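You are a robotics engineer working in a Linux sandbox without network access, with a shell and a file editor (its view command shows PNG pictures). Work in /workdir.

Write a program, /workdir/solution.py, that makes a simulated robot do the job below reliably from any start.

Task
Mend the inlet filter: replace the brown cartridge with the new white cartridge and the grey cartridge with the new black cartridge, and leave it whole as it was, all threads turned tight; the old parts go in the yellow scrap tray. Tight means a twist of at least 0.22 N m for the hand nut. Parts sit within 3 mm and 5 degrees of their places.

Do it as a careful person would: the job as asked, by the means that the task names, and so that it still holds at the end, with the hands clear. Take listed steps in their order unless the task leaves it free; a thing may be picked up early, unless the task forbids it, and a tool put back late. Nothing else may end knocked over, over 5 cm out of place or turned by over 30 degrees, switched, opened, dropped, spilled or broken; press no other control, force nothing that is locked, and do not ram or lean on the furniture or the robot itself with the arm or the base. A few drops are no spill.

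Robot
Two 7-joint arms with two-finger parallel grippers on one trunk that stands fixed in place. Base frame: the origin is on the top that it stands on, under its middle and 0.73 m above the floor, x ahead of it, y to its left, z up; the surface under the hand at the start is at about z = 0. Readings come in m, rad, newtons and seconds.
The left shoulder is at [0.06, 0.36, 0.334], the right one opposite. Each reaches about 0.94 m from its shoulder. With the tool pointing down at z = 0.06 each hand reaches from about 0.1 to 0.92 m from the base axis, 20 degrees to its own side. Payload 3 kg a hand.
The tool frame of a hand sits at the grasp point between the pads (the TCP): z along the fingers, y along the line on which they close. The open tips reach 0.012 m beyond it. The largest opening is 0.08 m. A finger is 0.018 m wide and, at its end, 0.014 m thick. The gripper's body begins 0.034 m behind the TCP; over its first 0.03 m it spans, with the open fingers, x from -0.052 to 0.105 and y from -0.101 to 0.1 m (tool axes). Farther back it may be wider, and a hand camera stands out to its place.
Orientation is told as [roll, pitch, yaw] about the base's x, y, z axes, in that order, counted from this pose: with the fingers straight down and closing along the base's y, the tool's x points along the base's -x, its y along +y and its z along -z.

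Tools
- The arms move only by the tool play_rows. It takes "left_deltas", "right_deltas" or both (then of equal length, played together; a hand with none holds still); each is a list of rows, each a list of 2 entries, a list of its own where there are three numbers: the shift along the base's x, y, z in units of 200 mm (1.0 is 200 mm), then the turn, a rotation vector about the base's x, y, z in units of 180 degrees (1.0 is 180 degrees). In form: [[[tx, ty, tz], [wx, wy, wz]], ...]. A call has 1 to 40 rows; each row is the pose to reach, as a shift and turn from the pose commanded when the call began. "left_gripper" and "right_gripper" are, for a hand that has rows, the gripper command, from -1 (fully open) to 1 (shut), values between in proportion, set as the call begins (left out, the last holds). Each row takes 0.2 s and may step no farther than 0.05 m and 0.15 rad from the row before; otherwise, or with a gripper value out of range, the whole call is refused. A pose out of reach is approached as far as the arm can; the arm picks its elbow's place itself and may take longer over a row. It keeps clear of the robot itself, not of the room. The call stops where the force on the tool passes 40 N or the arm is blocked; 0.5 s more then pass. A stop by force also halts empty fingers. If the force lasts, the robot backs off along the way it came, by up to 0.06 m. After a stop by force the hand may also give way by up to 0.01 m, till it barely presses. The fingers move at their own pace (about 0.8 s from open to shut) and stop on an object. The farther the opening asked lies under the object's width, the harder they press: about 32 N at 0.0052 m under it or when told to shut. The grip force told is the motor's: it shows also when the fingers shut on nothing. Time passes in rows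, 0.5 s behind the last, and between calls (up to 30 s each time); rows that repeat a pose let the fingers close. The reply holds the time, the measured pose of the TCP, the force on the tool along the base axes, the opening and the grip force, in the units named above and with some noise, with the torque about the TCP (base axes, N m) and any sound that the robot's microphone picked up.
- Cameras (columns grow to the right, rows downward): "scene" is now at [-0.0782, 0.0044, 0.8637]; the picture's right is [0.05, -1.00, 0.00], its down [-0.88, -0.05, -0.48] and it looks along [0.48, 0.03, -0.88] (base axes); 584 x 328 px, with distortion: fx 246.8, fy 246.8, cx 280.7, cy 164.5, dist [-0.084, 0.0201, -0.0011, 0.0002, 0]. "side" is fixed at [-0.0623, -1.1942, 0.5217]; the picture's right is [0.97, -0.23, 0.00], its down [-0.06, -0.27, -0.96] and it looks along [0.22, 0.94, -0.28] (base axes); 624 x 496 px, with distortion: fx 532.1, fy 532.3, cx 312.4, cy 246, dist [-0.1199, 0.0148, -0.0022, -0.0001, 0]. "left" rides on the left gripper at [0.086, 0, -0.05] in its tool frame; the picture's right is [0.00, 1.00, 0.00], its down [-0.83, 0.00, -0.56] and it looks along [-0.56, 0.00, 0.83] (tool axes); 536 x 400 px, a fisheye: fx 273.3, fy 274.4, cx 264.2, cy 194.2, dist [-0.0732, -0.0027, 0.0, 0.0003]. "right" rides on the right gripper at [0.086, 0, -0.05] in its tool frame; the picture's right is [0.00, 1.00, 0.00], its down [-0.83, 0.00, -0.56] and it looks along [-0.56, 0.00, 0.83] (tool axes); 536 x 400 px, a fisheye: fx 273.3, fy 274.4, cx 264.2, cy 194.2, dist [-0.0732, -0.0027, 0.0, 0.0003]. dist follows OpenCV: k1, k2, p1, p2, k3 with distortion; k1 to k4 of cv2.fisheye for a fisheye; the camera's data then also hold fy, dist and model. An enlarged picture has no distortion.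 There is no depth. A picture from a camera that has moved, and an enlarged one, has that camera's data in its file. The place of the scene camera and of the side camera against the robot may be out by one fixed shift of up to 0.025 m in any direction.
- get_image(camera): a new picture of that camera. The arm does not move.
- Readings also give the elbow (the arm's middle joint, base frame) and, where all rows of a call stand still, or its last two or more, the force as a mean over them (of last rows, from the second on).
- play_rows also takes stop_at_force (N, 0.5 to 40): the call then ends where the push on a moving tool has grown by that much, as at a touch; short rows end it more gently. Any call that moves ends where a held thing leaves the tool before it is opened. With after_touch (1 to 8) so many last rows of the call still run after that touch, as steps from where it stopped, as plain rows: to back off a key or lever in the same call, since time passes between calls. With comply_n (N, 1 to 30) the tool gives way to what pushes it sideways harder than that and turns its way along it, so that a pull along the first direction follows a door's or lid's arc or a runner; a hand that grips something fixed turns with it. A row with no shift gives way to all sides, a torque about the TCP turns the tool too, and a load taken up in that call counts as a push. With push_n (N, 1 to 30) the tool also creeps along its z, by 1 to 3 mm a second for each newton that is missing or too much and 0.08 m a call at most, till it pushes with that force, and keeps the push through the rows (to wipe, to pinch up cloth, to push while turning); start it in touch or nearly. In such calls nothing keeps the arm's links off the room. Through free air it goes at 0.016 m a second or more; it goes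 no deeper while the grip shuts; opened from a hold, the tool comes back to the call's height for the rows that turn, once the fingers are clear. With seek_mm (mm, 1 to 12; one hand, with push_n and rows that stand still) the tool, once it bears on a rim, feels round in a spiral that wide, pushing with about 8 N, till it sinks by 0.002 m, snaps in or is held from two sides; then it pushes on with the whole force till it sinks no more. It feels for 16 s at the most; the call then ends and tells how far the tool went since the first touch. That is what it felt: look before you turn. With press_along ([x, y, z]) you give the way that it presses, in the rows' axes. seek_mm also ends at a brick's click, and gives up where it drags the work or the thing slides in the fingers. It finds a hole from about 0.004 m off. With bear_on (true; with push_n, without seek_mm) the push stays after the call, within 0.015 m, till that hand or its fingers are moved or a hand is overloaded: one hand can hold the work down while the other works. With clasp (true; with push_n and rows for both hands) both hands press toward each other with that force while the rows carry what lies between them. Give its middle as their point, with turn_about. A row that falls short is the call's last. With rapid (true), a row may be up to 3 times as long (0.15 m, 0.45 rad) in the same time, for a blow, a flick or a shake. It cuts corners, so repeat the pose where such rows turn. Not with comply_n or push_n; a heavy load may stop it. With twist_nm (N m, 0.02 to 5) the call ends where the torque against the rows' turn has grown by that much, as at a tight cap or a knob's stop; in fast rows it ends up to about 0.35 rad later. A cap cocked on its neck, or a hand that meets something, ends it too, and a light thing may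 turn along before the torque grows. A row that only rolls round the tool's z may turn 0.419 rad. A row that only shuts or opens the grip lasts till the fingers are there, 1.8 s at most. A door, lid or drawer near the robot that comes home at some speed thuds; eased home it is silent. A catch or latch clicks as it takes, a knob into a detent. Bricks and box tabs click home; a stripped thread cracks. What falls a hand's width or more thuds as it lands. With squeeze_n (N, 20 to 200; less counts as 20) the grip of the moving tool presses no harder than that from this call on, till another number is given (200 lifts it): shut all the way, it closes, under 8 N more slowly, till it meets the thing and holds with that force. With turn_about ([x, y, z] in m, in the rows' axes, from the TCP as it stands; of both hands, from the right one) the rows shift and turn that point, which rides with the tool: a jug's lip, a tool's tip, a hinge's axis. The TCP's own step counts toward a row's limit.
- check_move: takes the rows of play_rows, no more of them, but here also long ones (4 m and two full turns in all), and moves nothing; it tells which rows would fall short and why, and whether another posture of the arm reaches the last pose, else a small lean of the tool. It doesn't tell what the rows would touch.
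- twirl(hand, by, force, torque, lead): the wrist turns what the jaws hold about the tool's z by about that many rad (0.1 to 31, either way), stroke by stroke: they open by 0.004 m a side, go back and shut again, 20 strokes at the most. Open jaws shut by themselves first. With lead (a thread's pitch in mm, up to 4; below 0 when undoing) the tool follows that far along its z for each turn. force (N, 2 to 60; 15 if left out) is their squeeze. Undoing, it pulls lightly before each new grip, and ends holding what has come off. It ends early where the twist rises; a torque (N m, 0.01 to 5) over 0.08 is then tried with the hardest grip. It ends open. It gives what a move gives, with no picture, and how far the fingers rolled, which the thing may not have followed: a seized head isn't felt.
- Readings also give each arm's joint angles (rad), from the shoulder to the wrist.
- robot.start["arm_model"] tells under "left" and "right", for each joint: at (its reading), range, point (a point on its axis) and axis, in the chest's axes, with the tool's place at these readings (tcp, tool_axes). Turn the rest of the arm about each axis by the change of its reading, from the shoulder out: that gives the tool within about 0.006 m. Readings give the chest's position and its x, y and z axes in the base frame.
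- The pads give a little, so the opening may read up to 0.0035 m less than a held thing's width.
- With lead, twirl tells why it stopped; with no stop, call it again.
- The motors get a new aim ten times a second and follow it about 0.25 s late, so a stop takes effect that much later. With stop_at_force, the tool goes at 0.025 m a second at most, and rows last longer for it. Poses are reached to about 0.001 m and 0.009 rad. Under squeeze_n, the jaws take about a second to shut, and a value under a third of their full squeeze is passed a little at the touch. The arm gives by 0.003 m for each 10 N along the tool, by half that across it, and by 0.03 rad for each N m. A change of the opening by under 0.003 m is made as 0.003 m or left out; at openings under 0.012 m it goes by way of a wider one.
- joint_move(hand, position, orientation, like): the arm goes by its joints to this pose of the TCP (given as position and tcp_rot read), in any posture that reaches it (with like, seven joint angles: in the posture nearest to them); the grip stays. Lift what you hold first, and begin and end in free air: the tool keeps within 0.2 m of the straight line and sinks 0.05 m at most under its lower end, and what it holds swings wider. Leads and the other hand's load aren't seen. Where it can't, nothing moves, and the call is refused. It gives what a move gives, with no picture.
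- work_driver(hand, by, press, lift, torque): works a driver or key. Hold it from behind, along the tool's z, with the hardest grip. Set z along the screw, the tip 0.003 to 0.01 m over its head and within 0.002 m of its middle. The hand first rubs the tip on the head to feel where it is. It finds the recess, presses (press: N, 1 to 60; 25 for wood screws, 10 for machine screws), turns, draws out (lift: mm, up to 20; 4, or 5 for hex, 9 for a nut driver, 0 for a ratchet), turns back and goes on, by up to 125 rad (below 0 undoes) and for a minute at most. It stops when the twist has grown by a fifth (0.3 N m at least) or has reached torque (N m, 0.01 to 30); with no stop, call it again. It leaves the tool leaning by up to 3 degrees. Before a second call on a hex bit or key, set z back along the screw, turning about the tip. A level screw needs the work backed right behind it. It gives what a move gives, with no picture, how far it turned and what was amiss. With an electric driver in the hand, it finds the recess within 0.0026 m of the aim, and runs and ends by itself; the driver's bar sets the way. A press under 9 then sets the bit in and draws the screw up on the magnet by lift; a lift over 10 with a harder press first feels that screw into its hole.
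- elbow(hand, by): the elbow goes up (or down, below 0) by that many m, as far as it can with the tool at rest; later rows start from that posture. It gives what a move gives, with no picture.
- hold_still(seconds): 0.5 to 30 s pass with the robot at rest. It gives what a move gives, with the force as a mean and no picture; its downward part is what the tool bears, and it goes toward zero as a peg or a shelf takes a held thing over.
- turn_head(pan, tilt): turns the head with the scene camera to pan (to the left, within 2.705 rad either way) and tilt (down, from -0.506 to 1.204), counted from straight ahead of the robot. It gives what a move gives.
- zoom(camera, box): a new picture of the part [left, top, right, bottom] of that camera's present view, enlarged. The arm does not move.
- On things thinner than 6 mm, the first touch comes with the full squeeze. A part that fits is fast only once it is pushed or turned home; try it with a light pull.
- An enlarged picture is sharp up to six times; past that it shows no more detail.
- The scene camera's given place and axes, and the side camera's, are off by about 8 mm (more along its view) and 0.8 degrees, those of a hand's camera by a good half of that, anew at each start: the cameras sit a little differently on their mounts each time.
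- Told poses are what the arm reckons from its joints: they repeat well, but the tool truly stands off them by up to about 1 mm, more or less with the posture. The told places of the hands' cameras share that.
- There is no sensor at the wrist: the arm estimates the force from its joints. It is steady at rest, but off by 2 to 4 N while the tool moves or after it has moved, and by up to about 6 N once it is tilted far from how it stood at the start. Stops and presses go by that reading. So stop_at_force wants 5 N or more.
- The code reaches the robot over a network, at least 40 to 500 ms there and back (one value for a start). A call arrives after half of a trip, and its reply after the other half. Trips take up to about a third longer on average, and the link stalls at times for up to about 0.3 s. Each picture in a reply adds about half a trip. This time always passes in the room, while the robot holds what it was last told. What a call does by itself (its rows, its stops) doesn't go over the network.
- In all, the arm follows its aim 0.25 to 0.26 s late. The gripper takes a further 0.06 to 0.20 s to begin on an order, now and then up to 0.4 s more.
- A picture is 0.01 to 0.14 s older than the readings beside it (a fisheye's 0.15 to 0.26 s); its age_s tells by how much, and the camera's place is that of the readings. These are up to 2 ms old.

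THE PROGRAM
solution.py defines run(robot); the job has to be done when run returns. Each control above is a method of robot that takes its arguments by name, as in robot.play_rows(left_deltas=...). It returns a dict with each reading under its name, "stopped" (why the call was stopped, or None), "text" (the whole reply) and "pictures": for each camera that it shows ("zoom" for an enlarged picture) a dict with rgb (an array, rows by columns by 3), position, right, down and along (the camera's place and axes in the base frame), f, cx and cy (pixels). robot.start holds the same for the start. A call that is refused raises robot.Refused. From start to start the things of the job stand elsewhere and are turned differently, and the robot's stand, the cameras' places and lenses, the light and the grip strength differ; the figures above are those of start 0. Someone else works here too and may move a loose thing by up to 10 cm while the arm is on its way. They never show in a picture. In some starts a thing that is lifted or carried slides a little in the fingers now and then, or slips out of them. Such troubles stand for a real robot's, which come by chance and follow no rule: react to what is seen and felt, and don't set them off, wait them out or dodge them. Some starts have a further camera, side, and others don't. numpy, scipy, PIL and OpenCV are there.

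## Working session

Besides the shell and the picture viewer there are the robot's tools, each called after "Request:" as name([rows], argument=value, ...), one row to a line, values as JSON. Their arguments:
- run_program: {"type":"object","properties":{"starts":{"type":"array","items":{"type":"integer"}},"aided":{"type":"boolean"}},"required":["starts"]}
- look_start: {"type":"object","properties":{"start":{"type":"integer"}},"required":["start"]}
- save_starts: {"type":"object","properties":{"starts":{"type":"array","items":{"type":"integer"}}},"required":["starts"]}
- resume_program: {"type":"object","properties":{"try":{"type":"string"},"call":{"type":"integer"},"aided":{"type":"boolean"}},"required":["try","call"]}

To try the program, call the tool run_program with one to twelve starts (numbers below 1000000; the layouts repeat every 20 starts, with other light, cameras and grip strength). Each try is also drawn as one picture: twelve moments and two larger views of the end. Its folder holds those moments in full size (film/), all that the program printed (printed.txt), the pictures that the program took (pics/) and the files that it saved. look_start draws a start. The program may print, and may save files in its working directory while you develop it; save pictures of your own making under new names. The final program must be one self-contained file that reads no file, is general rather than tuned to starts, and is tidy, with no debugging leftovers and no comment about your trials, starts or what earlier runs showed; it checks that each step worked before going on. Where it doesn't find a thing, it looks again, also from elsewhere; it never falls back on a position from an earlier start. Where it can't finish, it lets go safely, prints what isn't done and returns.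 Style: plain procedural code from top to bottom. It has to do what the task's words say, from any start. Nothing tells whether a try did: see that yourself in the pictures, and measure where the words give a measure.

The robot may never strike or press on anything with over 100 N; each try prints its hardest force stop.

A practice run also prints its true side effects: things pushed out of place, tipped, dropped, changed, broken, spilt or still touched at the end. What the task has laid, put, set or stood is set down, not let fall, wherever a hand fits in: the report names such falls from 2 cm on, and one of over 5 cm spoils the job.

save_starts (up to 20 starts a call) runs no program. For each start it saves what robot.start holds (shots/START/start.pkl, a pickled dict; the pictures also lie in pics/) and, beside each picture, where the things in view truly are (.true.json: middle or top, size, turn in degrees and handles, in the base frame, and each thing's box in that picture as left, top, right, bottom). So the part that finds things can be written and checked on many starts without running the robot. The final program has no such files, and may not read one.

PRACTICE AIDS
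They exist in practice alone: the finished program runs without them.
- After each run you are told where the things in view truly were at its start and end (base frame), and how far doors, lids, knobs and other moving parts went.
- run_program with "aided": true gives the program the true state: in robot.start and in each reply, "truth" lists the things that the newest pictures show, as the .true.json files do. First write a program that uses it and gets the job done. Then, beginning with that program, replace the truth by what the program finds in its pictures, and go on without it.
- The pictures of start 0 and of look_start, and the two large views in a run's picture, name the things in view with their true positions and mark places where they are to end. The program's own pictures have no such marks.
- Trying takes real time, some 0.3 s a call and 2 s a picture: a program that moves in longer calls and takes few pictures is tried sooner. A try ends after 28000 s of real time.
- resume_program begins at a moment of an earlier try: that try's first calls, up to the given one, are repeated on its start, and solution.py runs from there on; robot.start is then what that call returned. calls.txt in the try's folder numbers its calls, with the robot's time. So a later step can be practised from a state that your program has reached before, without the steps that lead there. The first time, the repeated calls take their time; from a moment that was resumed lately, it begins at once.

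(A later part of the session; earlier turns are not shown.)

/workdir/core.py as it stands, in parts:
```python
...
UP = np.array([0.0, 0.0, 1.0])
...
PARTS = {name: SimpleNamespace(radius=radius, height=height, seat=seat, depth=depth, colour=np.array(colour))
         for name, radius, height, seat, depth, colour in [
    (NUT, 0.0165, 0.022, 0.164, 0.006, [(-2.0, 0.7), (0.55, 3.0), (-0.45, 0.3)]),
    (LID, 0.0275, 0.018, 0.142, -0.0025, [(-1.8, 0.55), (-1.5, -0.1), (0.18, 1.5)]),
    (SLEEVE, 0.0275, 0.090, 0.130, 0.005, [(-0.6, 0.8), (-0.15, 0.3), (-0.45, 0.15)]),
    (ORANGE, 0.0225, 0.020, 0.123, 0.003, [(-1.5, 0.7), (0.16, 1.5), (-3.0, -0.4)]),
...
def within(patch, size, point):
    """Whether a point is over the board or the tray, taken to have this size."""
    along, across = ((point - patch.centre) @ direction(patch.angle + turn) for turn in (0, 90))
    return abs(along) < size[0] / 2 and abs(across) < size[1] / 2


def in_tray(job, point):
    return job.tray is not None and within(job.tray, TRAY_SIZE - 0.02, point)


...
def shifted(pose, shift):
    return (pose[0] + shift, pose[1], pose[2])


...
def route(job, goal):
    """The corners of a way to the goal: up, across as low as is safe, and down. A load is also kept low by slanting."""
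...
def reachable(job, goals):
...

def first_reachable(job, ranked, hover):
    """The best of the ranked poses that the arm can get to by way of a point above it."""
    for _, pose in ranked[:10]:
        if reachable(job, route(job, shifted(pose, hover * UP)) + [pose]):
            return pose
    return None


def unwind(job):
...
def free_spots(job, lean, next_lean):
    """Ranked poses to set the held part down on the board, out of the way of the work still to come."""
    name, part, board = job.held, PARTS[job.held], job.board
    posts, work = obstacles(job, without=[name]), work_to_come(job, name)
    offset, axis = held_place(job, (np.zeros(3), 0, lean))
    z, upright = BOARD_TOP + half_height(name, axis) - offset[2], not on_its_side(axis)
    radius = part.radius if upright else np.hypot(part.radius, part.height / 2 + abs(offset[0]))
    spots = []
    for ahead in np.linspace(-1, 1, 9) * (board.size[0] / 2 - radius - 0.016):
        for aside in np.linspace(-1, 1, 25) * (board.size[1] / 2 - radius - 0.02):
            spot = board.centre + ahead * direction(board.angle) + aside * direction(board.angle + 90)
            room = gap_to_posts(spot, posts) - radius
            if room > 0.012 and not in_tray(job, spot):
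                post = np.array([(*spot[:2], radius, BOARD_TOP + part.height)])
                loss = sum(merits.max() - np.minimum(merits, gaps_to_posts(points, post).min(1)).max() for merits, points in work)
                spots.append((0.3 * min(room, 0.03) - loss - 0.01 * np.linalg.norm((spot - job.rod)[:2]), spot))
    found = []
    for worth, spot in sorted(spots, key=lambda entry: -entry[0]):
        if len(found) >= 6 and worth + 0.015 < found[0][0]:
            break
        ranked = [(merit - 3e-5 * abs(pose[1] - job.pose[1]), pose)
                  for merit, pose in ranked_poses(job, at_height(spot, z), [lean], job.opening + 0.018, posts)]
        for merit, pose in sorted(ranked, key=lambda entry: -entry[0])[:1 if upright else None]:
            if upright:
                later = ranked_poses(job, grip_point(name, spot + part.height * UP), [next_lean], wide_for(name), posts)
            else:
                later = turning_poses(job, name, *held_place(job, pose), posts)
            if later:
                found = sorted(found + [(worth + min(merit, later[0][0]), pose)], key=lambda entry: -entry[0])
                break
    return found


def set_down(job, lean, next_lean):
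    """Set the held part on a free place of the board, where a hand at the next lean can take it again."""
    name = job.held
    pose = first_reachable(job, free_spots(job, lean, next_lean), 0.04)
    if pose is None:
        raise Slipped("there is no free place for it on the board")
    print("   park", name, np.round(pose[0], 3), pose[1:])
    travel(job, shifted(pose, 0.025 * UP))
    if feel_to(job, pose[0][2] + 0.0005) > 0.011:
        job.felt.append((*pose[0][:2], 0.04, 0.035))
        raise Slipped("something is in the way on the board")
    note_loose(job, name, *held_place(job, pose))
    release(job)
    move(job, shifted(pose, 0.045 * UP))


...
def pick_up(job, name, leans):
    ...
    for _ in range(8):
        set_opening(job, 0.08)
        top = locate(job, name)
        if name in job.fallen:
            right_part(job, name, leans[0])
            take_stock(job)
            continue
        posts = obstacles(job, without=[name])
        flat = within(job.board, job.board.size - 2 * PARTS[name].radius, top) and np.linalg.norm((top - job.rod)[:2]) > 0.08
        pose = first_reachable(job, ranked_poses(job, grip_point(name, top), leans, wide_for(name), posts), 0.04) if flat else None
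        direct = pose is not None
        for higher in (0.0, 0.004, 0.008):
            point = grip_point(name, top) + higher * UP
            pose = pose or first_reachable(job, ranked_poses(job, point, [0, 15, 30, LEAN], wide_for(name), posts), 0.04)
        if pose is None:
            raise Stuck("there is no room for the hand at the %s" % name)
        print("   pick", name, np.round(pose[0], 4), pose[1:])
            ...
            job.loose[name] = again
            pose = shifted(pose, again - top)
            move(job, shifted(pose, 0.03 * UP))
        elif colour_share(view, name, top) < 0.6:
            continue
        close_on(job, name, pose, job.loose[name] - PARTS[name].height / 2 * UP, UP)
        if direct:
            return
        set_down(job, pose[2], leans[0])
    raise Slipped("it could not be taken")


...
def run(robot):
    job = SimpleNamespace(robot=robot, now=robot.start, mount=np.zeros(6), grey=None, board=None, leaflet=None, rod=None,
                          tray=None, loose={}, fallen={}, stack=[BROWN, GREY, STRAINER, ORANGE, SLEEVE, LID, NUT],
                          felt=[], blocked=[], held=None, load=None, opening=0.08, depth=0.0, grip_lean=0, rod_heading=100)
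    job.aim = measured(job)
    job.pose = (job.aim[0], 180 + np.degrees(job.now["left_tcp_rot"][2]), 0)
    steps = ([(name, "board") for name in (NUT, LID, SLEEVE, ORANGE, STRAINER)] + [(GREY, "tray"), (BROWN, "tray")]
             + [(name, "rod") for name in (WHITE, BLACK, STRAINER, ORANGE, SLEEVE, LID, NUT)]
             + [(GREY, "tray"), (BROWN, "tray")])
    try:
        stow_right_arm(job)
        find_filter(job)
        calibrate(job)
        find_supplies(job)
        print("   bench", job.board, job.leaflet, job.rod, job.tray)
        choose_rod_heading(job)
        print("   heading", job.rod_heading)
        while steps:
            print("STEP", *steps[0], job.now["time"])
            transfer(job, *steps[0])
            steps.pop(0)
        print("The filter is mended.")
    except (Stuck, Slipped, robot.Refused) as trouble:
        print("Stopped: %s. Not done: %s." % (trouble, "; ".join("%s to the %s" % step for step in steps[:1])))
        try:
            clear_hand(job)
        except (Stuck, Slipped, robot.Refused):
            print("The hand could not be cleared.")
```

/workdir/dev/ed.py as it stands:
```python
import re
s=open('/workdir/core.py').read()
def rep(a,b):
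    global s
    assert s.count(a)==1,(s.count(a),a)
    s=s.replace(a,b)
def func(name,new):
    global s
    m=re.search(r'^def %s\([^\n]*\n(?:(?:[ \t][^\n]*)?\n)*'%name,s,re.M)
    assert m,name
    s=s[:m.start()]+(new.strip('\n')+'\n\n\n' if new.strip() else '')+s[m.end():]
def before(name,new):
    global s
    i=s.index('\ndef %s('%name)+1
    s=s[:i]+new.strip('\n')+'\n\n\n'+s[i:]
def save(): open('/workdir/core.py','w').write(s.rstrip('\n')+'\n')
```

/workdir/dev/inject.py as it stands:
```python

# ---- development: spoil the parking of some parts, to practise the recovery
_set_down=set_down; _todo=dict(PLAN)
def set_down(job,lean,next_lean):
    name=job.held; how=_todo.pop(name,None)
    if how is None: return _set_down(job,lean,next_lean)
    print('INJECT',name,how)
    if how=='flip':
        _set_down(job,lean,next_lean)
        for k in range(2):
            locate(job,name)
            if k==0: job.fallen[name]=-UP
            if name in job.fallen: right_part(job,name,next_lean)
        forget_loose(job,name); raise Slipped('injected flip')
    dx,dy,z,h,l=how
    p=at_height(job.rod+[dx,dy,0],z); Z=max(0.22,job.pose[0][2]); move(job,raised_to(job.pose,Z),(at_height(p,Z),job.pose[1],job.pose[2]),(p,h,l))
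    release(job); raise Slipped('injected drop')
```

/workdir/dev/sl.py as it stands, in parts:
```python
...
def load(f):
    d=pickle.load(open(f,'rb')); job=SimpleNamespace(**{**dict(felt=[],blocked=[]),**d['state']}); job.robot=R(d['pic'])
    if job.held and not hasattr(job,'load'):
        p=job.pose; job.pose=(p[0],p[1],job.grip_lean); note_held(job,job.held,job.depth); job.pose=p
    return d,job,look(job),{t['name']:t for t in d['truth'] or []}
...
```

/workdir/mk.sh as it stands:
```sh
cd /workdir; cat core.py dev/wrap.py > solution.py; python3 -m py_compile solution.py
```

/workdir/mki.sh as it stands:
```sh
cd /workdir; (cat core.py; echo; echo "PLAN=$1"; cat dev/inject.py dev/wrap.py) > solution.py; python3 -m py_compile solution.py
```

```bash
cd /workdir && awk '/INJECT/,0' runs/029_start2/log.txt | cut -c1-220 | tail -22; ls runs/029_start2/*.pkl | tail -2
```

```text
   rod clear sleeve 0.13 [272.3 -25.7 155. ] 4.66 0.69 top [ 0.3 -0.4] 28.93 0.31 0.29
   rod clear sleeve 0.136 [272.3 -25.7 155. ] 4.66 0.69 top [ 1.5 -0.1] 28.76 0.38 0.29
      #70 picture by look_at_rod
   rod clear sleeve 0.13 [272.4 -24.3 155. ] 5.06 0.78 top [0.9 2.7] 26.75 0.27 0.22
   rod clear sleeve 0.136 [272.4 -24.3 155. ] 5.06 0.78 top [-0.2  2.3] 26.1 0.32 0.26
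      #72 picture by look_at_rod
   rod clear sleeve 0.13 [271.5 -24.  155. ] 4.62 0.63 top [-3.2  3.5] 27.14 0.38 0.24
   rod clear sleeve 0.136 [271.5 -24.  155. ] 4.62 0.63 top [-2.7  3.3] 25.96 0.35 0.26
      #75 picture by survey
   tray namespace(centre=array([ 0.34293733, -0.24771366,  0.016     ]), angle=np.float64(89.75389270541945))
   spot white cartridge 0.012 [0.41  0.274 0.034] 0.96
   spot black cartridge 0.012 [0.314 0.285 0.034] 0.71
   spot hand nut 0.012 [0.302 0.107 0.034] 0.93
   spot filter lid 0.012 [0.202 0.181 0.03 ] 0.9
      #79 picture by survey
   spot clear sleeve 0.48 [0.238 0.092 0.102] 0.27
   spot lying clear sleeve 0.48 [0.216 0.093 0.04 ] -6 0.57
      #82 picture by look_closely
   spot lying clear sleeve 0.02 [0.214 0.093 0.04 ] 174 0.58
Stopped: there is no room for the hand at the clear sleeve. Not done: clear sleeve to the board.
   unwound [0.3803, 0.1004, 0.4498] [0.0, 0.003, 0.002] [0.157, -0.518, 0.421, 2.234, 0.208, 1.395, 0.49]
cpu 8.906090225
runs/029_start2/s079.pkl
runs/029_start2/s082.pkl
```

```bash
cd /workdir && sh mki.sh "{SLEEVE:(0.10,0.225,0.06,100,-28),ORANGE:(0.04,-0.11,0.06,150,-25)}"
```

```text
(no output)
```

Request:
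run_program(starts=[2], aided=true)

```text
start 2: the program ran to its end; ended at 3119 s after 1542 calls; force stops 1, the hardest at 40 N; side effects: none; picture: runs/030_start2/film.png
truly, at the start (base frame, m): white cartridge middle [0.41, 0.274, 0.023], turned 36.0 degrees; black cartridge middle [0.313, 0.285, 0.023], turned 103.0 degrees; strainer disc middle [0.272, -0.025, 0.097], turned -90.0 degrees; orange cartridge middle [0.272, -0.025, 0.113], turned -90.0 degrees; clear sleeve middle [0.272, -0.025, 0.085], turned -90.0 degrees; filter lid middle [0.272, -0.025, 0.133], turned -90.0 degrees; hand nut middle [0.272, -0.025, 0.153], turned -90.0 degrees; brown cartridge middle [0.272, -0.025, 0.057], turned -90.0 degrees; grey cartridge middle [0.272, -0.025, 0.079], turned -90.0 degrees; scrap tray top [0.342, -0.245, 0.016], turned -90.0 degrees; filter leaflet middle [0.544, -0.006, 0.133], turned -90.0 degrees; yellow scrap tray middle [0.342, -0.245, 0.023], turned -90.0 degrees; blue handkerchief middle [0.801, 0.353, 0.071], its own corners [[0.741, 0.231, 0.071], [0.918, 0.29, 0.071], [0.86, 0.469, 0.071], [0.683, 0.41, 0.071]], 100% lying open; small yellow t-shirt middle [0.357, 0.479, 0.028], its own corners (two of the hem, then the upper outer ends) [[0.294, 0.497, 0.002], [0.323, 0.41, 0.002], [0.353, 0.383, 0.001], [0.313, 0.561, 0.001]], the middle of its top edge [0.457, 0.458, 0.002], 20% lying open
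truly, at the end (base frame, m): white cartridge middle [0.17, -0.129, 0.023], turned -101.0 degrees; black cartridge middle [0.313, 0.285, 0.023], turned 103.0 degrees; strainer disc middle [0.348, 0.21, 0.019], turned -107.0 degrees; orange cartridge middle [0.273, 0.21, 0.022], turned -58.0 degrees; clear sleeve middle [0.222, -0.206, 0.057], turned -18.0 degrees; filter lid middle [0.178, 0.156, 0.021], turned -59.0 degrees; hand nut middle [0.298, 0.108, 0.023], turned -1.0 degrees; brown cartridge middle [0.338, -0.284, 0.027], turned -150.0 degrees; grey cartridge middle [0.345, -0.214, 0.027], turned 14.0 degrees; scrap tray top [0.342, -0.245, 0.016], turned -90.0 degrees; filter leaflet middle [0.544, -0.006, 0.133], turned -90.0 degrees; filter head middle [0.272, -0.025, 0.084], turned -90.0 degrees
The clear sleeve: injected drop. Trying again.
The orange cartridge: stopped in row 32 (left hand): the force on the tool passed its limit at 40 N (the readings are from after the stop); the commanded pose is now the measured one. Trying again.
The white cartridge: it could not be taken. Trying again.
The white cartridge: it could not be taken. Trying again.
The white cartridge: it could not be taken. Trying again.
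The white cartridge: it could not be taken. Trying again.
The white cartridge: it could not be taken. Trying again.
The white cartridge: it could not be taken. Trying again.
The white cartridge: it could not be taken. Trying again.
The white cartridge: it could not be taken. Trying again.
Stopped: the white cartridge could not be brought to the rod. Not done: white cartridge to the rod.
```

```bash
cd /workdir && awk '/INJECT clear/,0' runs/030_start2/log.txt | grep -v "tray namespace\|   spot .* 0.012 " | cut -c1-200 | head -130
```

```text
INJECT clear sleeve (0.1, 0.225, 0.06, 100, -28)
The clear sleeve: injected drop. Trying again.
   unwound [0.3795, 0.1001, 0.4499] [0.0, 0.0, 0.002] [0.155, -0.522, 0.421, 2.236, 0.209, 1.393, 0.49]
      #68 picture by look_at_rod
        true clear sleeve [383. 169.  40.  90.] was [272. -24.  85.   0.]
   rod clear sleeve 0.13 [272.4 -25.4 155. ] 4.86 0.69 top [-1.1  2.8] 26.44 0.37 0.18
   rod clear sleeve 0.136 [272.4 -25.4 155. ] 4.86 0.69 top [-0.1 -0.8] 28.76 0.35 0.28
      #70 picture by look_at_rod
   rod clear sleeve 0.13 [272.8 -25.5 155. ] 4.77 0.72 top [-0.8  1.4] 28.65 0.33 0.26
   rod clear sleeve 0.136 [272.8 -25.5 155. ] 4.77 0.72 top [0.1 2.5] 26.47 0.28 0.28
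      #72 picture by look_at_rod
   rod clear sleeve 0.13 [272.4 -25.7 155. ] 4.66 0.61 top [-0.6  3.4] 27.75 0.41 0.19
   rod clear sleeve 0.136 [272.4 -25.7 155. ] 4.66 0.61 top [-1.1  3.4] 27.02 0.38 0.28
      #75 picture by survey
      #79 picture by survey
   spot clear sleeve 0.48 [0.31  0.353 0.102] 0.23
   spot lying clear sleeve 0.48 [0.38  0.166 0.04 ] 102 0.68
      #82 picture by look_closely
   spot lying clear sleeve 0.02 [0.384 0.168 0.04 ] 100 0.78
   right clear sleeve [0.3768 0.2068 0.0415] (np.float64(100.0), -30) [-0.17364818  0.98480775  0.        ] 52
   grip clear sleeve 410.2 [0.3767, 0.2066, 0.042] 0.0538 35.9
   park clear sleeve [ 0.222 -0.206  0.099] (160, 52)
   carry [71, 184, 184, 124] [100, 118, 160, 160]
      #96 picture by survey
        true clear sleeve [ 232. -210.   57.    0.] was [383. 169.  40.  90.]
      #100 picture by look_closely
   pick clear sleeve [ 0.2316 -0.2098  0.097 ] (150, 50)
      #104 picture by pick_up
   grip clear sleeve 455.3 [0.2314, -0.2098, 0.0971] 0.0542 35.9
   park clear sleeve [ 0.222 -0.206  0.097] (160, np.float64(50.0))
   carry [127, 127, 122] [150, 154, 160]
STEP orange cartridge board 465.7
      #116 picture by survey
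        true clear sleeve [ 222. -206.   57.    0.] was [ 232. -210.   57.    0.]
      #119 picture by look_at_rod
   rod orange cartridge 0.123 [272.2 -25.8 155. ] 4.8 0.72 top [-0.3 -0.1] 22.18 0.66 1.0
   grip orange cartridge 490.3 [0.2723, -0.0263, 0.1201] 0.0434 36.1
INJECT orange cartridge (0.04, -0.11, 0.06, 150, -25)
      #124 stop in play<move<set_down<transfer<run: stopped in row 32 (left hand): the force on the tool passed its limit at 40 N (the readings are from after the 501.7 [0.3117, -0.1366, 0.0744] [-0.8
The orange cartridge: stopped in row 32 (left hand): the force on the tool passed its limit at 40 N (the readings are from after the stop); the commanded pose is now the measured one. Trying again.
   park orange cartridge [0.273 0.21  0.029] (140, np.float64(50.0))
   carry [114, 204, 204, 54] [146, 146, 142, 140]
   unwound [0.3799, 0.1, 0.4499] [0.002, 0.004, 0.003] [0.155, -0.517, 0.421, 2.232, 0.208, 1.396, 0.492]
      #136 picture by look_at_rod
        true orange cartridge [272. 211.  22.   0.] was [272. -25. 113.   0.]
   rod orange cartridge 0.123 [272.  -25.2 155. ] 4.93 0.74 top [0.3 1.7] 21.78 0.58 0.03
   rod orange cartridge 0.16099999999999998 [272.  -25.2 155. ] 4.93 0.74 top [-0.8 -1.1] 23.51 0.37 0.03
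      #138 picture by look_at_rod
   rod orange cartridge 0.123 [272.2 -25.6 155. ] 5.28 0.95 top [0.7 2.2] 22.13 0.45 0.04
   rod orange cartridge 0.16099999999999998 [272.2 -25.6 155. ] 5.28 0.95 top [-1.5  2.4] 21.57 0.32 0.06
      #140 picture by look_at_rod
   rod orange cartridge 0.123 [272.2 -25.7 155. ] 4.85 0.82 top [0.5 2.3] 22.59 0.52 0.0
   rod orange cartridge 0.16099999999999998 [272.2 -25.7 155. ] 4.85 0.82 top [0.8 2.4] 22.41 0.32 0.06
      #143 picture by survey
      #147 picture by look_closely
   pick orange cartridge [0.2725 0.2108 0.029 ] (140, 50)
      #151 picture by pick_up
   grip orange cartridge 574.5 [0.2728, 0.2109, 0.0289] 0.0437 36.2
   park orange cartridge [0.273 0.21  0.029] (140, np.float64(50.0))
   carry [59, 53] [140, 140]
STEP strainer disc board 585.6
      #163 picture by survey
      #166 picture by look_at_rod
   rod strainer disc 0.103 [272.3 -25.6 155. ] 4.9 0.75 top [-0.1  0. ] 22.56 0.88 1.0
   grip strainer disc 612.4 [0.2722, -0.0258, 0.1061] 0.0432 35.7
      #171 left hand would fall short: row 10, 11, 12, 13, 14, 15, 16, 17, 18, 19, 20, 21, 22, 23, 24 (row 10: the arm would meet the other arm; short by 0.018 m and 0.227 rad; no clear posture reache
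   park strainer disc [0.348 0.209 0.028] (90, np.float64(50.0))
   carry [188, 188, 53] [110, 102, 90]
STEP grey cartridge tray 629.8
      #180 picture by survey
        true strainer disc [348. 210.  19.   0.] was [272. -25.  97.   0.]
      #183 picture by look_at_rod
   rod grey cartridge 0.09 [272.4 -25.1 155. ] 5.17 0.92 top [-0.1  0.2] 24.16 0.82 0.94
   grip grey cartridge 660.3 [0.2726, -0.0257, 0.0871] 0.0432 35.9
   scrap grey cartridge [ 0.342 -0.213  0.041] (220, np.float64(36.0)) namespace(centre=array([ 0.34124781, -0.24721156,  0.016     ]), angle=np.float64(89.3709767171554))
   carry [191, 191, 90] [110, 154, 220]
      #190 picture by scrap
        true held [-1.  -0.4 -8.7] tilt 14
      #194 picture by scrap
        true grey cartridge [ 345. -214.   27.    0.] was [ 342. -212.   82.   14.]
STEP brown cartridge tray 680.9
      #197 picture by survey
      #200 picture by look_at_rod
   rod brown cartridge 0.068 [272. -25. 155.] 3.88 0.86 top [-0.4  0.4] 22.42 0.99 1.0
   grip brown cartridge 708.6 [0.2723, -0.0249, 0.0667] 0.0432 35.6
   scrap brown cartridge [ 0.341 -0.281  0.044] (50, np.float64(30.0)) namespace(centre=array([ 0.34124781, -0.24721156,  0.016     ]), angle=np.float64(89.3709767171554))
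   carry [192, 192, 94] [110, 86, 50]
      #207 picture by scrap
        true held [ -2.2   0.1 -10.1] tilt 20
      #211 picture by scrap
        true brown cartridge [ 338. -284.   27.    0.] was [ 339. -283.   84.   20.]
STEP white cartridge rod 728.0
      #215 picture by survey
      #219 picture by look_closely
   pick white cartridge [0.4101 0.2746 0.033 ] (120, 15)
      #224 picture by pick_up
   grip white cartridge 771.0 [0.4101, 0.275, 0.0334] 0.0439 36.3
   park white cartridge [ 0.17  -0.13   0.033] (-10, 15)
   carry [63, 198, 198, 58] [120, 120, -10, -10]
      #235 left hand would fall short: row 8, 9, 10, 11, 12, 13, 14, 15, 16, 17, 18, 19, 20, 21, 22, 23, 24 (row 8: the arm would meet the other arm; short by 0.002 m and 0.227 rad; another posture of
      #236 left hand would fall short: row 8, 9, 10, 11, 12, 13, 14, 15, 16, 17, 18, 19, 20, 21, 22, 23, 24 (row 8: the arm would meet the other arm; short by 0.002 m and 0.401 rad; another posture of
      #237 left hand would fall short: row 8, 9, 10, 11, 12, 13, 14, 15, 16, 17, 18, 19, 20, 21, 22, 23, 24 (row 8: the arm would meet the other arm; short by 0.001 m and 0.07 rad; another posture of 
      #238 left hand would fall short: row 8, 9, 10, 11, 12, 13, 14, 15, 16, 17, 18, 19, 20, 21, 22, 23, 24 (row 8: the arm would meet the other arm; short by 0.002 m and 0.192 rad; another posture of
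      #239 left hand would fall short: row 8, 9, 10, 11, 12, 13, 14, 15, 16, 17, 18, 19, 20, 21, 22, 23, 24 (row 8: the arm would meet the other arm; short by 0.002 m and 0.349 rad; another posture of
      #240 left hand would fall short: row 8, 9, 10, 11, 12, 13, 14, 15, 16, 17, 18, 19, 20, 21, 22, 23, 24 (row 8: the arm would meet the other arm; short by 0.002 m and 0.506 rad; another posture of
      #244 picture by look_closely
        true white cartridge [ 170. -130.   23.    0.] was [410. 274.  23.   0.]
      #245 left hand would fall short: row 9, 10, 11, 12, 13, 14, 15, 16, 17, 18, 19, 20, 21, 22, 23, 24 (row 9: the arm would meet the other arm; short by 0.002 m and 0.105 rad; no clear posture reac
      #246 left hand would fall short: row 10, 11, 12, 13, 14, 15, 16, 17, 18, 19, 20, 21, 22, 23, 24 (row 10: the arm would meet the other arm; short by 0.009 m and 0.436 rad; another posture of the 
      #247 left hand would fall short: row 10, 11, 12, 13, 14, 15, 16, 17, 18, 19, 20, 21, 22, 23, 24 (row 10: the arm would meet the other arm; short by 0.008 m and 0.332 rad; another posture of the 
   pick white cartridge [ 0.1701 -0.1303  0.033 ] (120, 0)
      #251 picture by pick_up
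   grip white cartridge 822.8 [0.1701, -0.13, 0.0333] 0.0442 35.7
   park white cartridge [ 0.17  -0.13   0.033] (120, 0)
   carry [63, 58] [120, 120]
      #263 picture by look_closely
      #264 left hand would fall short: row 8, 9, 10, 11, 12, 13, 14, 15, 16, 17, 18, 19, 20, 21, 22, 23, 24 (row 8: the arm would meet the other arm; short by 0.001 m and 0.07 rad; no clear posture re
      #265 left hand would fall short: row 9, 10, 11, 12, 13, 14, 15, 16, 17, 18, 19, 20, 21, 22, 23, 24 (row 9: the arm would meet the other arm; short by 0.003 m and 0.367 rad; another posture of th
      #266 left hand would fall short: row 9, 10, 11, 12, 13, 14, 15, 16, 17, 18, 19, 20, 21, 22, 23, 24 (row 9: the arm would meet the other arm; short by 0.003 m and 0.279 rad; another posture of th
   pick white cartridge [ 0.1702 -0.1292  0.033 ] (120, 0)
      #270 picture by pick_up
   grip white cartridge 856.6 [0.1702, -0.1291, 0.033] 0.0442 35.6
   park white cartridge [ 0.17  -0.13   0.033] (120, 0)
   carry [63, 58] [120, 120]
      #282 picture by look_closely
      #283 left hand would fall short: row 8, 9, 10, 11, 12, 13, 14, 15, 16, 17, 18, 19, 20, 21, 22, 23, 24 (row 8: the arm would meet the other arm; short by 0.001 m and 0.07 rad; no clear posture re
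      #284 left hand would fall short: row 9, 10, 11, 12, 13, 14, 15, 16, 17, 18, 19, 20, 21, 22, 23, 24 (row 9: the arm would meet the other arm; short by 0.003 m and 0.367 rad; another posture of th
      #285 left hand would fall short: row 9, 10, 11, 12, 13, 14, 15, 16, 17, 18, 19, 20, 21, 22, 23, 24 (row 9: the arm would meet the other arm; short by 0.002 m and 0.279 rad; another posture of th
   pick white cartridge [ 0.1704 -0.1298  0.033 ] (120, 0)
      #289 picture by pick_up
```

```bash
cd /workdir && python3 - <<'E'
exec(open('dev/ed.py').read())
func('first_reachable','''
def first_reachable(job, ranked, hover):
    """The best of the ranked poses that the arm can get to by way of a point above it, with any that are to follow."""
    for _, pose, *following in ranked[:10]:
        if reachable(job, route(job, shifted(pose, hover * UP)) + [pose] + following):
            return pose
    return None
''')
rep('''"""Ranked poses to set the held part down on the board, out of the way of the work still to come."""''',
    '''"""Ranked poses to set the held part down out of the way of the work to come, each with the pose to take it again."""''')
rep("found = sorted(found + [(worth + min(merit, later[0][0]), pose)], key=lambda entry: -entry[0])",
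    "found = sorted(found + [(worth + min(merit, later[0][0]), pose, later[0][1])], key=lambda entry: -entry[0])")
rep("""    pose = first_reachable(job, free_spots(job, lean, next_lean), 0.04)
""","""    spots = free_spots(job, lean, next_lean)
    pose = first_reachable(job, spots, 0.04) or first_reachable(job, [entry[:2] for entry in spots], 0.04)
""")
rep("            if room > 0.012 and not in_tray(job, spot):",
    "            if room > 0.012 and not in_tray(job, spot) and all(np.linalg.norm((spot - other)[:2]) > 0.04 for other in job.awkward):")
rep("flat = within(job.board, job.board.size - 2 * PARTS[name].radius, top) and","flat = within(job.board, job.board.size - 0.006, top) and")
rep("""            return
        set_down(job, pose[2], leans[0])
""","""            return
        job.awkward.append(top)
        set_down(job, pose[2], leans[0])
""")
rep("felt=[], blocked=[], held=None,","felt=[], blocked=[], awkward=[], held=None,")
save()
E
sed -i 's/dict(felt=\[\],blocked=\[\])/dict(felt=[],blocked=[],awkward=[])/' dev/sl.py
sh mk.sh
```

```text
(no output)
```

Request:
run_program(starts=[22], aided=true)

```text
start 22: the program ran to its end; ended at 1102 s after 305 calls; force stops 0; side effects: none; picture: runs/031_start22/film.png
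truly, at the start (base frame, m): white cartridge middle [0.41, 0.274, 0.023], turned 36.0 degrees; black cartridge middle [0.313, 0.285, 0.023], turned 103.0 degrees; strainer disc middle [0.272, -0.025, 0.097], turned -90.0 degrees; orange cartridge middle [0.272, -0.025, 0.113], turned -90.0 degrees; clear sleeve middle [0.272, -0.025, 0.085], turned -90.0 degrees; filter lid middle [0.272, -0.025, 0.133], turned -90.0 degrees; hand nut middle [0.272, -0.025, 0.153], turned -90.0 degrees; brown cartridge middle [0.272, -0.025, 0.057], turned -90.0 degrees; grey cartridge middle [0.272, -0.025, 0.079], turned -90.0 degrees; scrap tray top [0.342, -0.245, 0.016], turned -90.0 degrees; filter leaflet middle [0.544, -0.006, 0.133], turned -90.0 degrees; yellow scrap tray middle [0.342, -0.245, 0.023], turned -90.0 degrees; blue handkerchief middle [0.801, 0.353, 0.071], its own corners [[0.741, 0.231, 0.071], [0.918, 0.29, 0.071], [0.86, 0.469, 0.071], [0.683, 0.41, 0.071]], 100% lying open; pink handkerchief middle [0.853, 0.102, 0.071], its own corners [[0.737, 0.031, 0.071], [0.918, -0.014, 0.071], [0.964, 0.169, 0.071], [0.782, 0.213, 0.071]], 100% lying open; filter head middle [0.272, -0.025, 0.084], turned -90.0 degrees; small yellow t-shirt middle [0.357, 0.479, 0.028], its own corners (two of the hem, then the upper outer ends) [[0.294, 0.497, 0.002], [0.323, 0.41, 0.002], [0.353, 0.383, 0.001], [0.313, 0.561, 0.001]], the middle of its top edge [0.457, 0.458, 0.002], 20% lying open
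truly, at the end (base frame, m): white cartridge middle [0.272, -0.025, 0.057], turned -108.0 degrees; black cartridge middle [0.272, -0.026, 0.079], turned -7.0 degrees; strainer disc middle [0.272, -0.025, 0.096], turned -158.0 degrees; orange cartridge middle [0.271, -0.025, 0.113], turned -88.0 degrees; clear sleeve middle [0.272, -0.025, 0.085], turned -100.0 degrees; filter lid middle [0.271, -0.024, 0.133], turned -87.0 degrees; hand nut middle [0.272, -0.025, 0.153], turned -16.0 degrees; brown cartridge middle [0.339, -0.283, 0.027], turned -155.0 degrees; grey cartridge middle [0.345, -0.212, 0.027], turned 15.0 degrees; scrap tray top [0.342, -0.245, 0.016], turned -90.0 degrees; filter leaflet middle [0.544, -0.006, 0.133], turned -90.0 degrees; filter head middle [0.272, -0.025, 0.084], turned -90.0 degrees; grey work board middle [0.272, -0.025, 0.011], turned -90.0 degrees
The filter is mended.
```

```bash
cd /workdir && grep -v "tray namespace\|   spot .* 0.012 \|picture by" runs/031_start22/log.txt | cut -c1-200 | awk '/STEP white/,0'; ls runs/031_start22 | grep -v pkl; tail -12 runs/031_start22/printed.txt | cut -c1-400
```

```text
STEP white cartridge rod 538.3
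   pick white cartridge [0.4091 0.274  0.033 ] (250, 50)
   grip white cartridge 573.1 [0.4087, 0.2737, 0.0335] 0.0443 31.3
   carry [63, 193, 193, 193] [250, 250, 110, 110]
        true held [ -1.5  -0.5 -10.5] tilt 1
   in hand white cartridge [-1.5  0.3] -0.05 0.71 0.0436 30.2
   left 0.0 [0.9, 0.1, -1.2]
        true white cartridge [272. -26.  57.   0.] was [272. -27. 183.   1.]
   rod white cartridge 0.068 [271.  -26.2 155. ] 4.91 0.92 top [-0.3 -0.5] 23.0 0.99 1.0
STEP black cartridge rod 598.7
   pick black cartridge [0.3122 0.2849 0.031 ] (220, 50)
   grip black cartridge 629.5 [0.3125, 0.285, 0.0309] 0.0443 31.3
   carry [61, 190, 190, 190] [220, 154, 110, 110]
        true held [ 0.2 -0.4 -7.7] tilt 0
   in hand black cartridge [-0.54  0.34] -0.29 0.83 0.0443 31.1
   left 0.0 [2.5, -0.4, -1.0]
        true black cartridge [272. -26.  79.   0.] was [271. -26. 183.   0.]
   rod black cartridge 0.09 [271.2 -25.4 155. ] 5.38 1.0 top [0.1 0.1] 23.62 0.88 1.0
STEP strainer disc rod 651.1
   pick strainer disc [0.2236 0.2643 0.0275] (180, 50)
   grip strainer disc 681.4 [0.2241, 0.2646, 0.0278] 0.0443 28.4
   carry [57, 187, 187, 187] [180, 138, 110, 110]
        true held [-0.4 -0.1 -8.8] tilt 0
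   in hand strainer disc [-0.19  0.36] -0.2 0.77 0.0443 28.8
   left 0.0 [1.9, -0.4, -0.5]
        true strainer disc [272. -25.  97.   0.] was [271. -26. 179.   0.]
   rod strainer disc 0.103 [270.4 -25.5 155. ] 5.08 0.56 top [ 0.9 -0.1] 22.21 0.91 0.99
STEP orange cartridge rod 700.0
   pick orange cartridge [0.3783 0.2111 0.029 ] (50, 50)
   grip orange cartridge 735.0 [0.3778, 0.2111, 0.0294] 0.0432 31.0
   carry [59, 189, 189, 189] [50, 86, 110, 110]
        true held [ 0.9 -0.8 -6.6] tilt 0
   in hand orange cartridge [0.15 0.35] -0.05 0.76 0.0432 31.2
   left 0.0 [1.3, -1.6, -0.2]
        true orange cartridge [271. -25. 113.   0.] was [272. -25. 183.   0.]
   rod orange cartridge 0.123 [271.5 -25.4 155. ] 4.93 0.65 top [-1.  -0.1] 22.2 0.81 1.0
STEP clear sleeve rod 752.8
   pick clear sleeve [ 0.2242 -0.2038  0.097 ] (160, 50)
   grip clear sleeve 783.0 [0.2247, -0.2041, 0.0971] 0.0544 31.1
        true held [ -0.2  -0.4 -40.1] tilt 0
   in hand clear sleeve [ 0.94 -0.38] -0.04 1.0 0.0544 31.2
   carry [127, 257, 257, 257] [160, 130, 110, 110]
   left 0.0 [1.6, -0.3, -1.5]
        true clear sleeve [272. -25.  85.   0.] was [ 225. -203.   87.    0.]
   rod clear sleeve 0.13 [270.8 -26.1 155. ] 4.32 0.7 top [0.6 0.2] 27.54 0.82 0.06
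STEP filter lid rod 802.7
   pick filter lid [0.2252 0.157  0.0325] (140, 50)
   grip filter lid 833.4 [0.2255, 0.1569, 0.0324] 0.0533 28.8
   carry [62, 192, 192, 192] [140, 131, 110, 110]
        true held [ -0.1  -0.2 -11.3] tilt 0
   in hand filter lid [-0.42  0.43] -0.55 0.67 0.0533 28.7
      #267 stop in play<feel_to<put_on<transfer<run: stopped in row 8 (left hand): the force on the tool changed by as much as was asked; the commanded pose now li 843.6 [0.2712, -0.0261, 0.1612] [3.1
      #268 stop in play<feel_to<put_on<transfer<run: stopped in row 3 (left hand): the force on the tool changed by as much as was asked; the commanded pose now li 845.0 [0.2716, -0.0267, 0.1602] [1.8
   left 15.3 [1.8, -1.8, 1.2]
      #270 stop in play<feel_to<put_on<transfer<run: stopped in row 3 (left hand): the force on the tool changed by as much as was asked; the commanded pose now li 847.9 [0.2708, -0.0251, 0.1593] [2.3
   left 0.0 [2.0, -0.9, -0.1]
        true filter lid [271. -25. 133.   0.] was [271. -26. 181.   0.]
   rod filter lid 0.142 [271.1 -25.6 155. ] 5.37 0.98 top [-0.7  0.5] 27.03 0.81 1.0
STEP hand nut rod 854.9
   pick hand nut [0.3289 0.0827 0.028 ] (100, 0)
   grip hand nut 896.3 [0.3289, 0.0827, 0.0278] 0.0328 30.7
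   carry [58, 187, 187, 187] [100, 106, 120, 120]
      #292 stop in play<feel_to<do_up_nut<transfer<run: stopped in row 8 (left hand): the force on the tool changed by as much as was asked; the commanded pose now li 904.3 [0.2712, -0.025, 0.1665] [1
      #293 stop in play<feel_to<do_up_nut<transfer<run: stopped in row 4 (left hand): the force on the tool changed by as much as was asked; the commanded pose now li 905.9 [0.2712, -0.025, 0.1665] [1
   nut down 0.0047000000000000375 150.7 [1.8, -1.7, -1.1]
   twirl None 19.024 [271.  -24.8 160.9] (np.float64(-70.27858223244735), 0) 0.0508 [0.2, -0.4, -0.8] [-0.01, 0.03, -0.11]
   twirl None 15.533 [271.5 -25.3 156.7] (np.float64(-60.82477861278876), 0) 0.0508 [-2.1, 0.1, -0.4] [-0.02, -0.1, -0.03]
   twirl the twist at the wrist rose to the torque asked for 2.461 [271.2 -24.8 155.6] (np.float64(-13.326577396443554), 0) 0.0508 [-0.3, -0.1, -1.3] [0.03, 0.09, 0.0]
   twirl the twist at the wrist rose to the torque asked for 0.035 [271.2 -24.7 155.2] (np.float64(-31.202860604525227), 0) 0.0508 [1.8, 1.4, -0.8] [-0.17, 0.22, -0.14]
STEP grey cartridge tray 1081.6
        true hand nut [272. -25. 153.   0.] was [330.  82.  23.   0.]
STEP brown cartridge tray 1097.9
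The filter is mended.
cpu 20.808062831999997
calls.txt
film
film.png
log.txt
pics
printed.txt
solution.py
The filter is mended.
```

View /workdir/runs/031_start22/film.png

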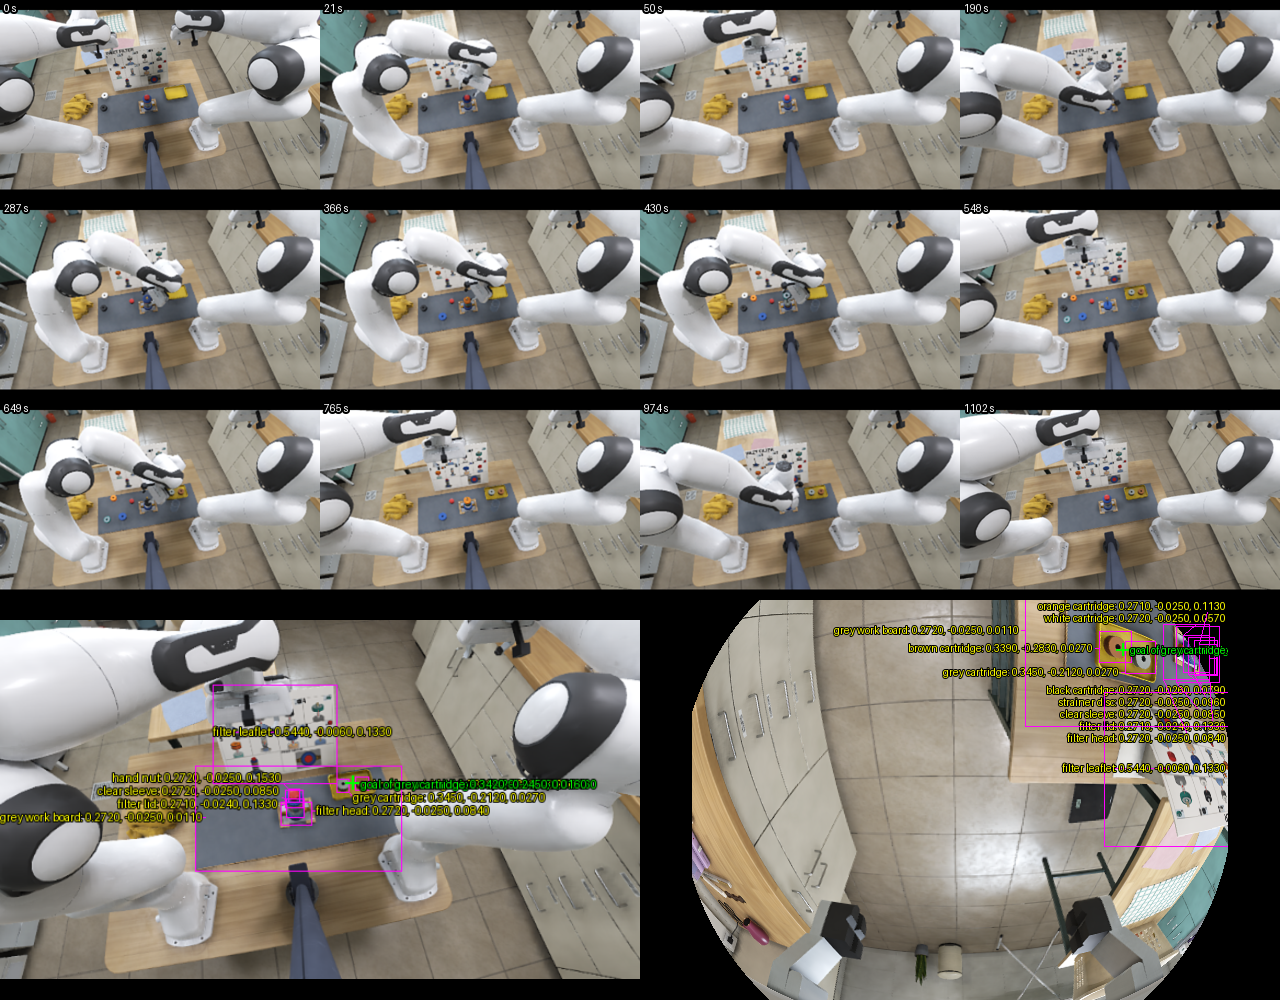

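```bash
cd /workdir && for d in runs/0[0-3]*; do echo $d $(stat -c %y $d/solution.py 2>/dev/null | cut -c6-16) $(stat -c %y $d/film.png 2>/dev/null| cut -c6-16) $(wc -l < $d/calls.txt); done; head -30 runs/031_start22/calls.txt | cut -c1-150; awk '{print $2}' runs/031_start22/calls.txt | sort | uniq -c | sort -rn | head; df -h /workdir | tail -1
```

```text
runs/002_start0 12-29 09:46 01-01 00:00 1
runs/003_start0 12-29 09:46 01-01 00:00 7
runs/004_start0 12-29 09:49 01-01 00:00 8
runs/005_start0 12-29 09:52 01-01 00:00 19
runs/006_start0 12-29 10:03 01-01 00:00 168
runs/007_start1 12-29 10:22 01-01 00:00 24
runs/007_start13 12-29 10:22 01-01 00:00 24
runs/007_start16 12-29 10:22 01-01 00:00 24
runs/007_start17 12-29 10:22 01-01 00:00 24
runs/007_start18 12-29 10:22 01-01 00:00 24
runs/007_start2 12-29 10:22 01-01 00:00 24
runs/007_start3 12-29 10:22 01-01 00:00 24
runs/007_start5 12-29 10:22 01-01 00:00 24
runs/007_start6 12-29 10:22 01-01 00:00 24
runs/007_start9 12-29 10:22 01-01 00:00 24
runs/008_start0 12-29 10:34 01-01 00:00 79
runs/009_start1 12-29 10:46 01-01 00:00 101
runs/009_start2 12-29 10:46 01-01 00:00 100
runs/009_start3 12-29 10:46 01-01 00:00 101
runs/010_start1 12-29 11:07 01-01 00:00 184
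runs/010_start2 12-29 11:07 01-01 00:00 171
runs/011_start1 12-29 11:30 01-01 00:00 406
runs/011_start2 12-29 11:30 01-01 00:00 186
runs/012_start1 12-29 12:17 01-01 00:00 50
runs/012_start2 12-29 12:17 01-01 00:00 49
runs/013_start0 12-29 12:32 01-01 00:00 903
runs/014_start1 12-29 12:39 01-01 00:00 247
runs/014_start2 12-29 12:39 01-01 00:00 248
runs/015_start1 12-29 13:18 01-01 00:00 314
runs/016_start1 12-29 14:07 01-01 00:00 276
runs/017_start2 12-29 14:23 01-01 00:00 52
runs/019_start3 12-29 14:38 01-01 00:00 271
runs/020_start0 12-29 15:07 01-01 00:00 277
runs/020_start10 12-29 15:07 01-01 00:00 280
runs/020_start4 12-29 15:07 01-01 00:00 75
runs/020_start5 12-29 15:07 01-01 00:00 329
runs/020_start6 12-29 15:07 01-01 00:00 277
runs/020_start7 12-29 15:07 01-01 00:00 171
runs/020_start8 12-29 15:07 01-01 00:00 271
runs/020_start9 12-29 15:07 01-01 00:00 308
runs/021_start7 12-29 15:52 01-01 00:00 433
runs/022_start1 12-29 16:22 01-01 00:00 179
runs/022_start8 12-29 16:22 01-01 00:00 156
runs/023_start4 12-29 16:46 01-01 00:00 92
runs/024_start2 12-29 17:00 01-01 00:00 100
runs/025_start2 12-29 17:12 01-01 00:00 94
runs/026_start2 12-29 17:24 01-01 00:00 151
runs/027_start2 12-29 17:42 01-01 00:00 373
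runs/028_start2 12-29 18:10 01-01 00:00 146
runs/029_start2 12-29 18:31 01-01 00:00 85
runs/030_start2 12-29 18:43 01-01 00:00 1542
runs/031_start22 12-29 19:44 01-01 00:00 305
1 1.5 s play_rows
2 4.0 s play_rows
3 8.0 s play_rows
4 9.2 s play_rows
5 9.6 s get_image
6 13.3 s play_rows
7 13.6 s get_image
8 17.0 s play_rows
9 17.4 s get_image
10 21.4 s play_rows
11 21.7 s get_image
12 26.8 s play_rows
13 27.1 s get_image
14 31.8 s play_rows
15 32.1 s get_image
16 35.4 s play_rows
17 35.8 s get_image
18 44.2 s play_rows
19 45.4 s play_rows
20 45.8 s get_image
21 48.6 s play_rows
22 49.8 s play_rows
23 50.2 s get_image
24 52.1 s play_rows
25 58.8 s play_rows
26 61.5 s play_rows
27 126.0 s twirl
28 190.3 s twirl
29 252.0 s twirl
30 253.5 s play_rows
      1 973.6
      1 905.9
      1 904.3
      1 901.9
      1 9.6
      1 9.2
      1 898.0
      1 896.3
      1 894.0
      1 890.8
/dev/vda        252G  3.4G   78G   5% /
```

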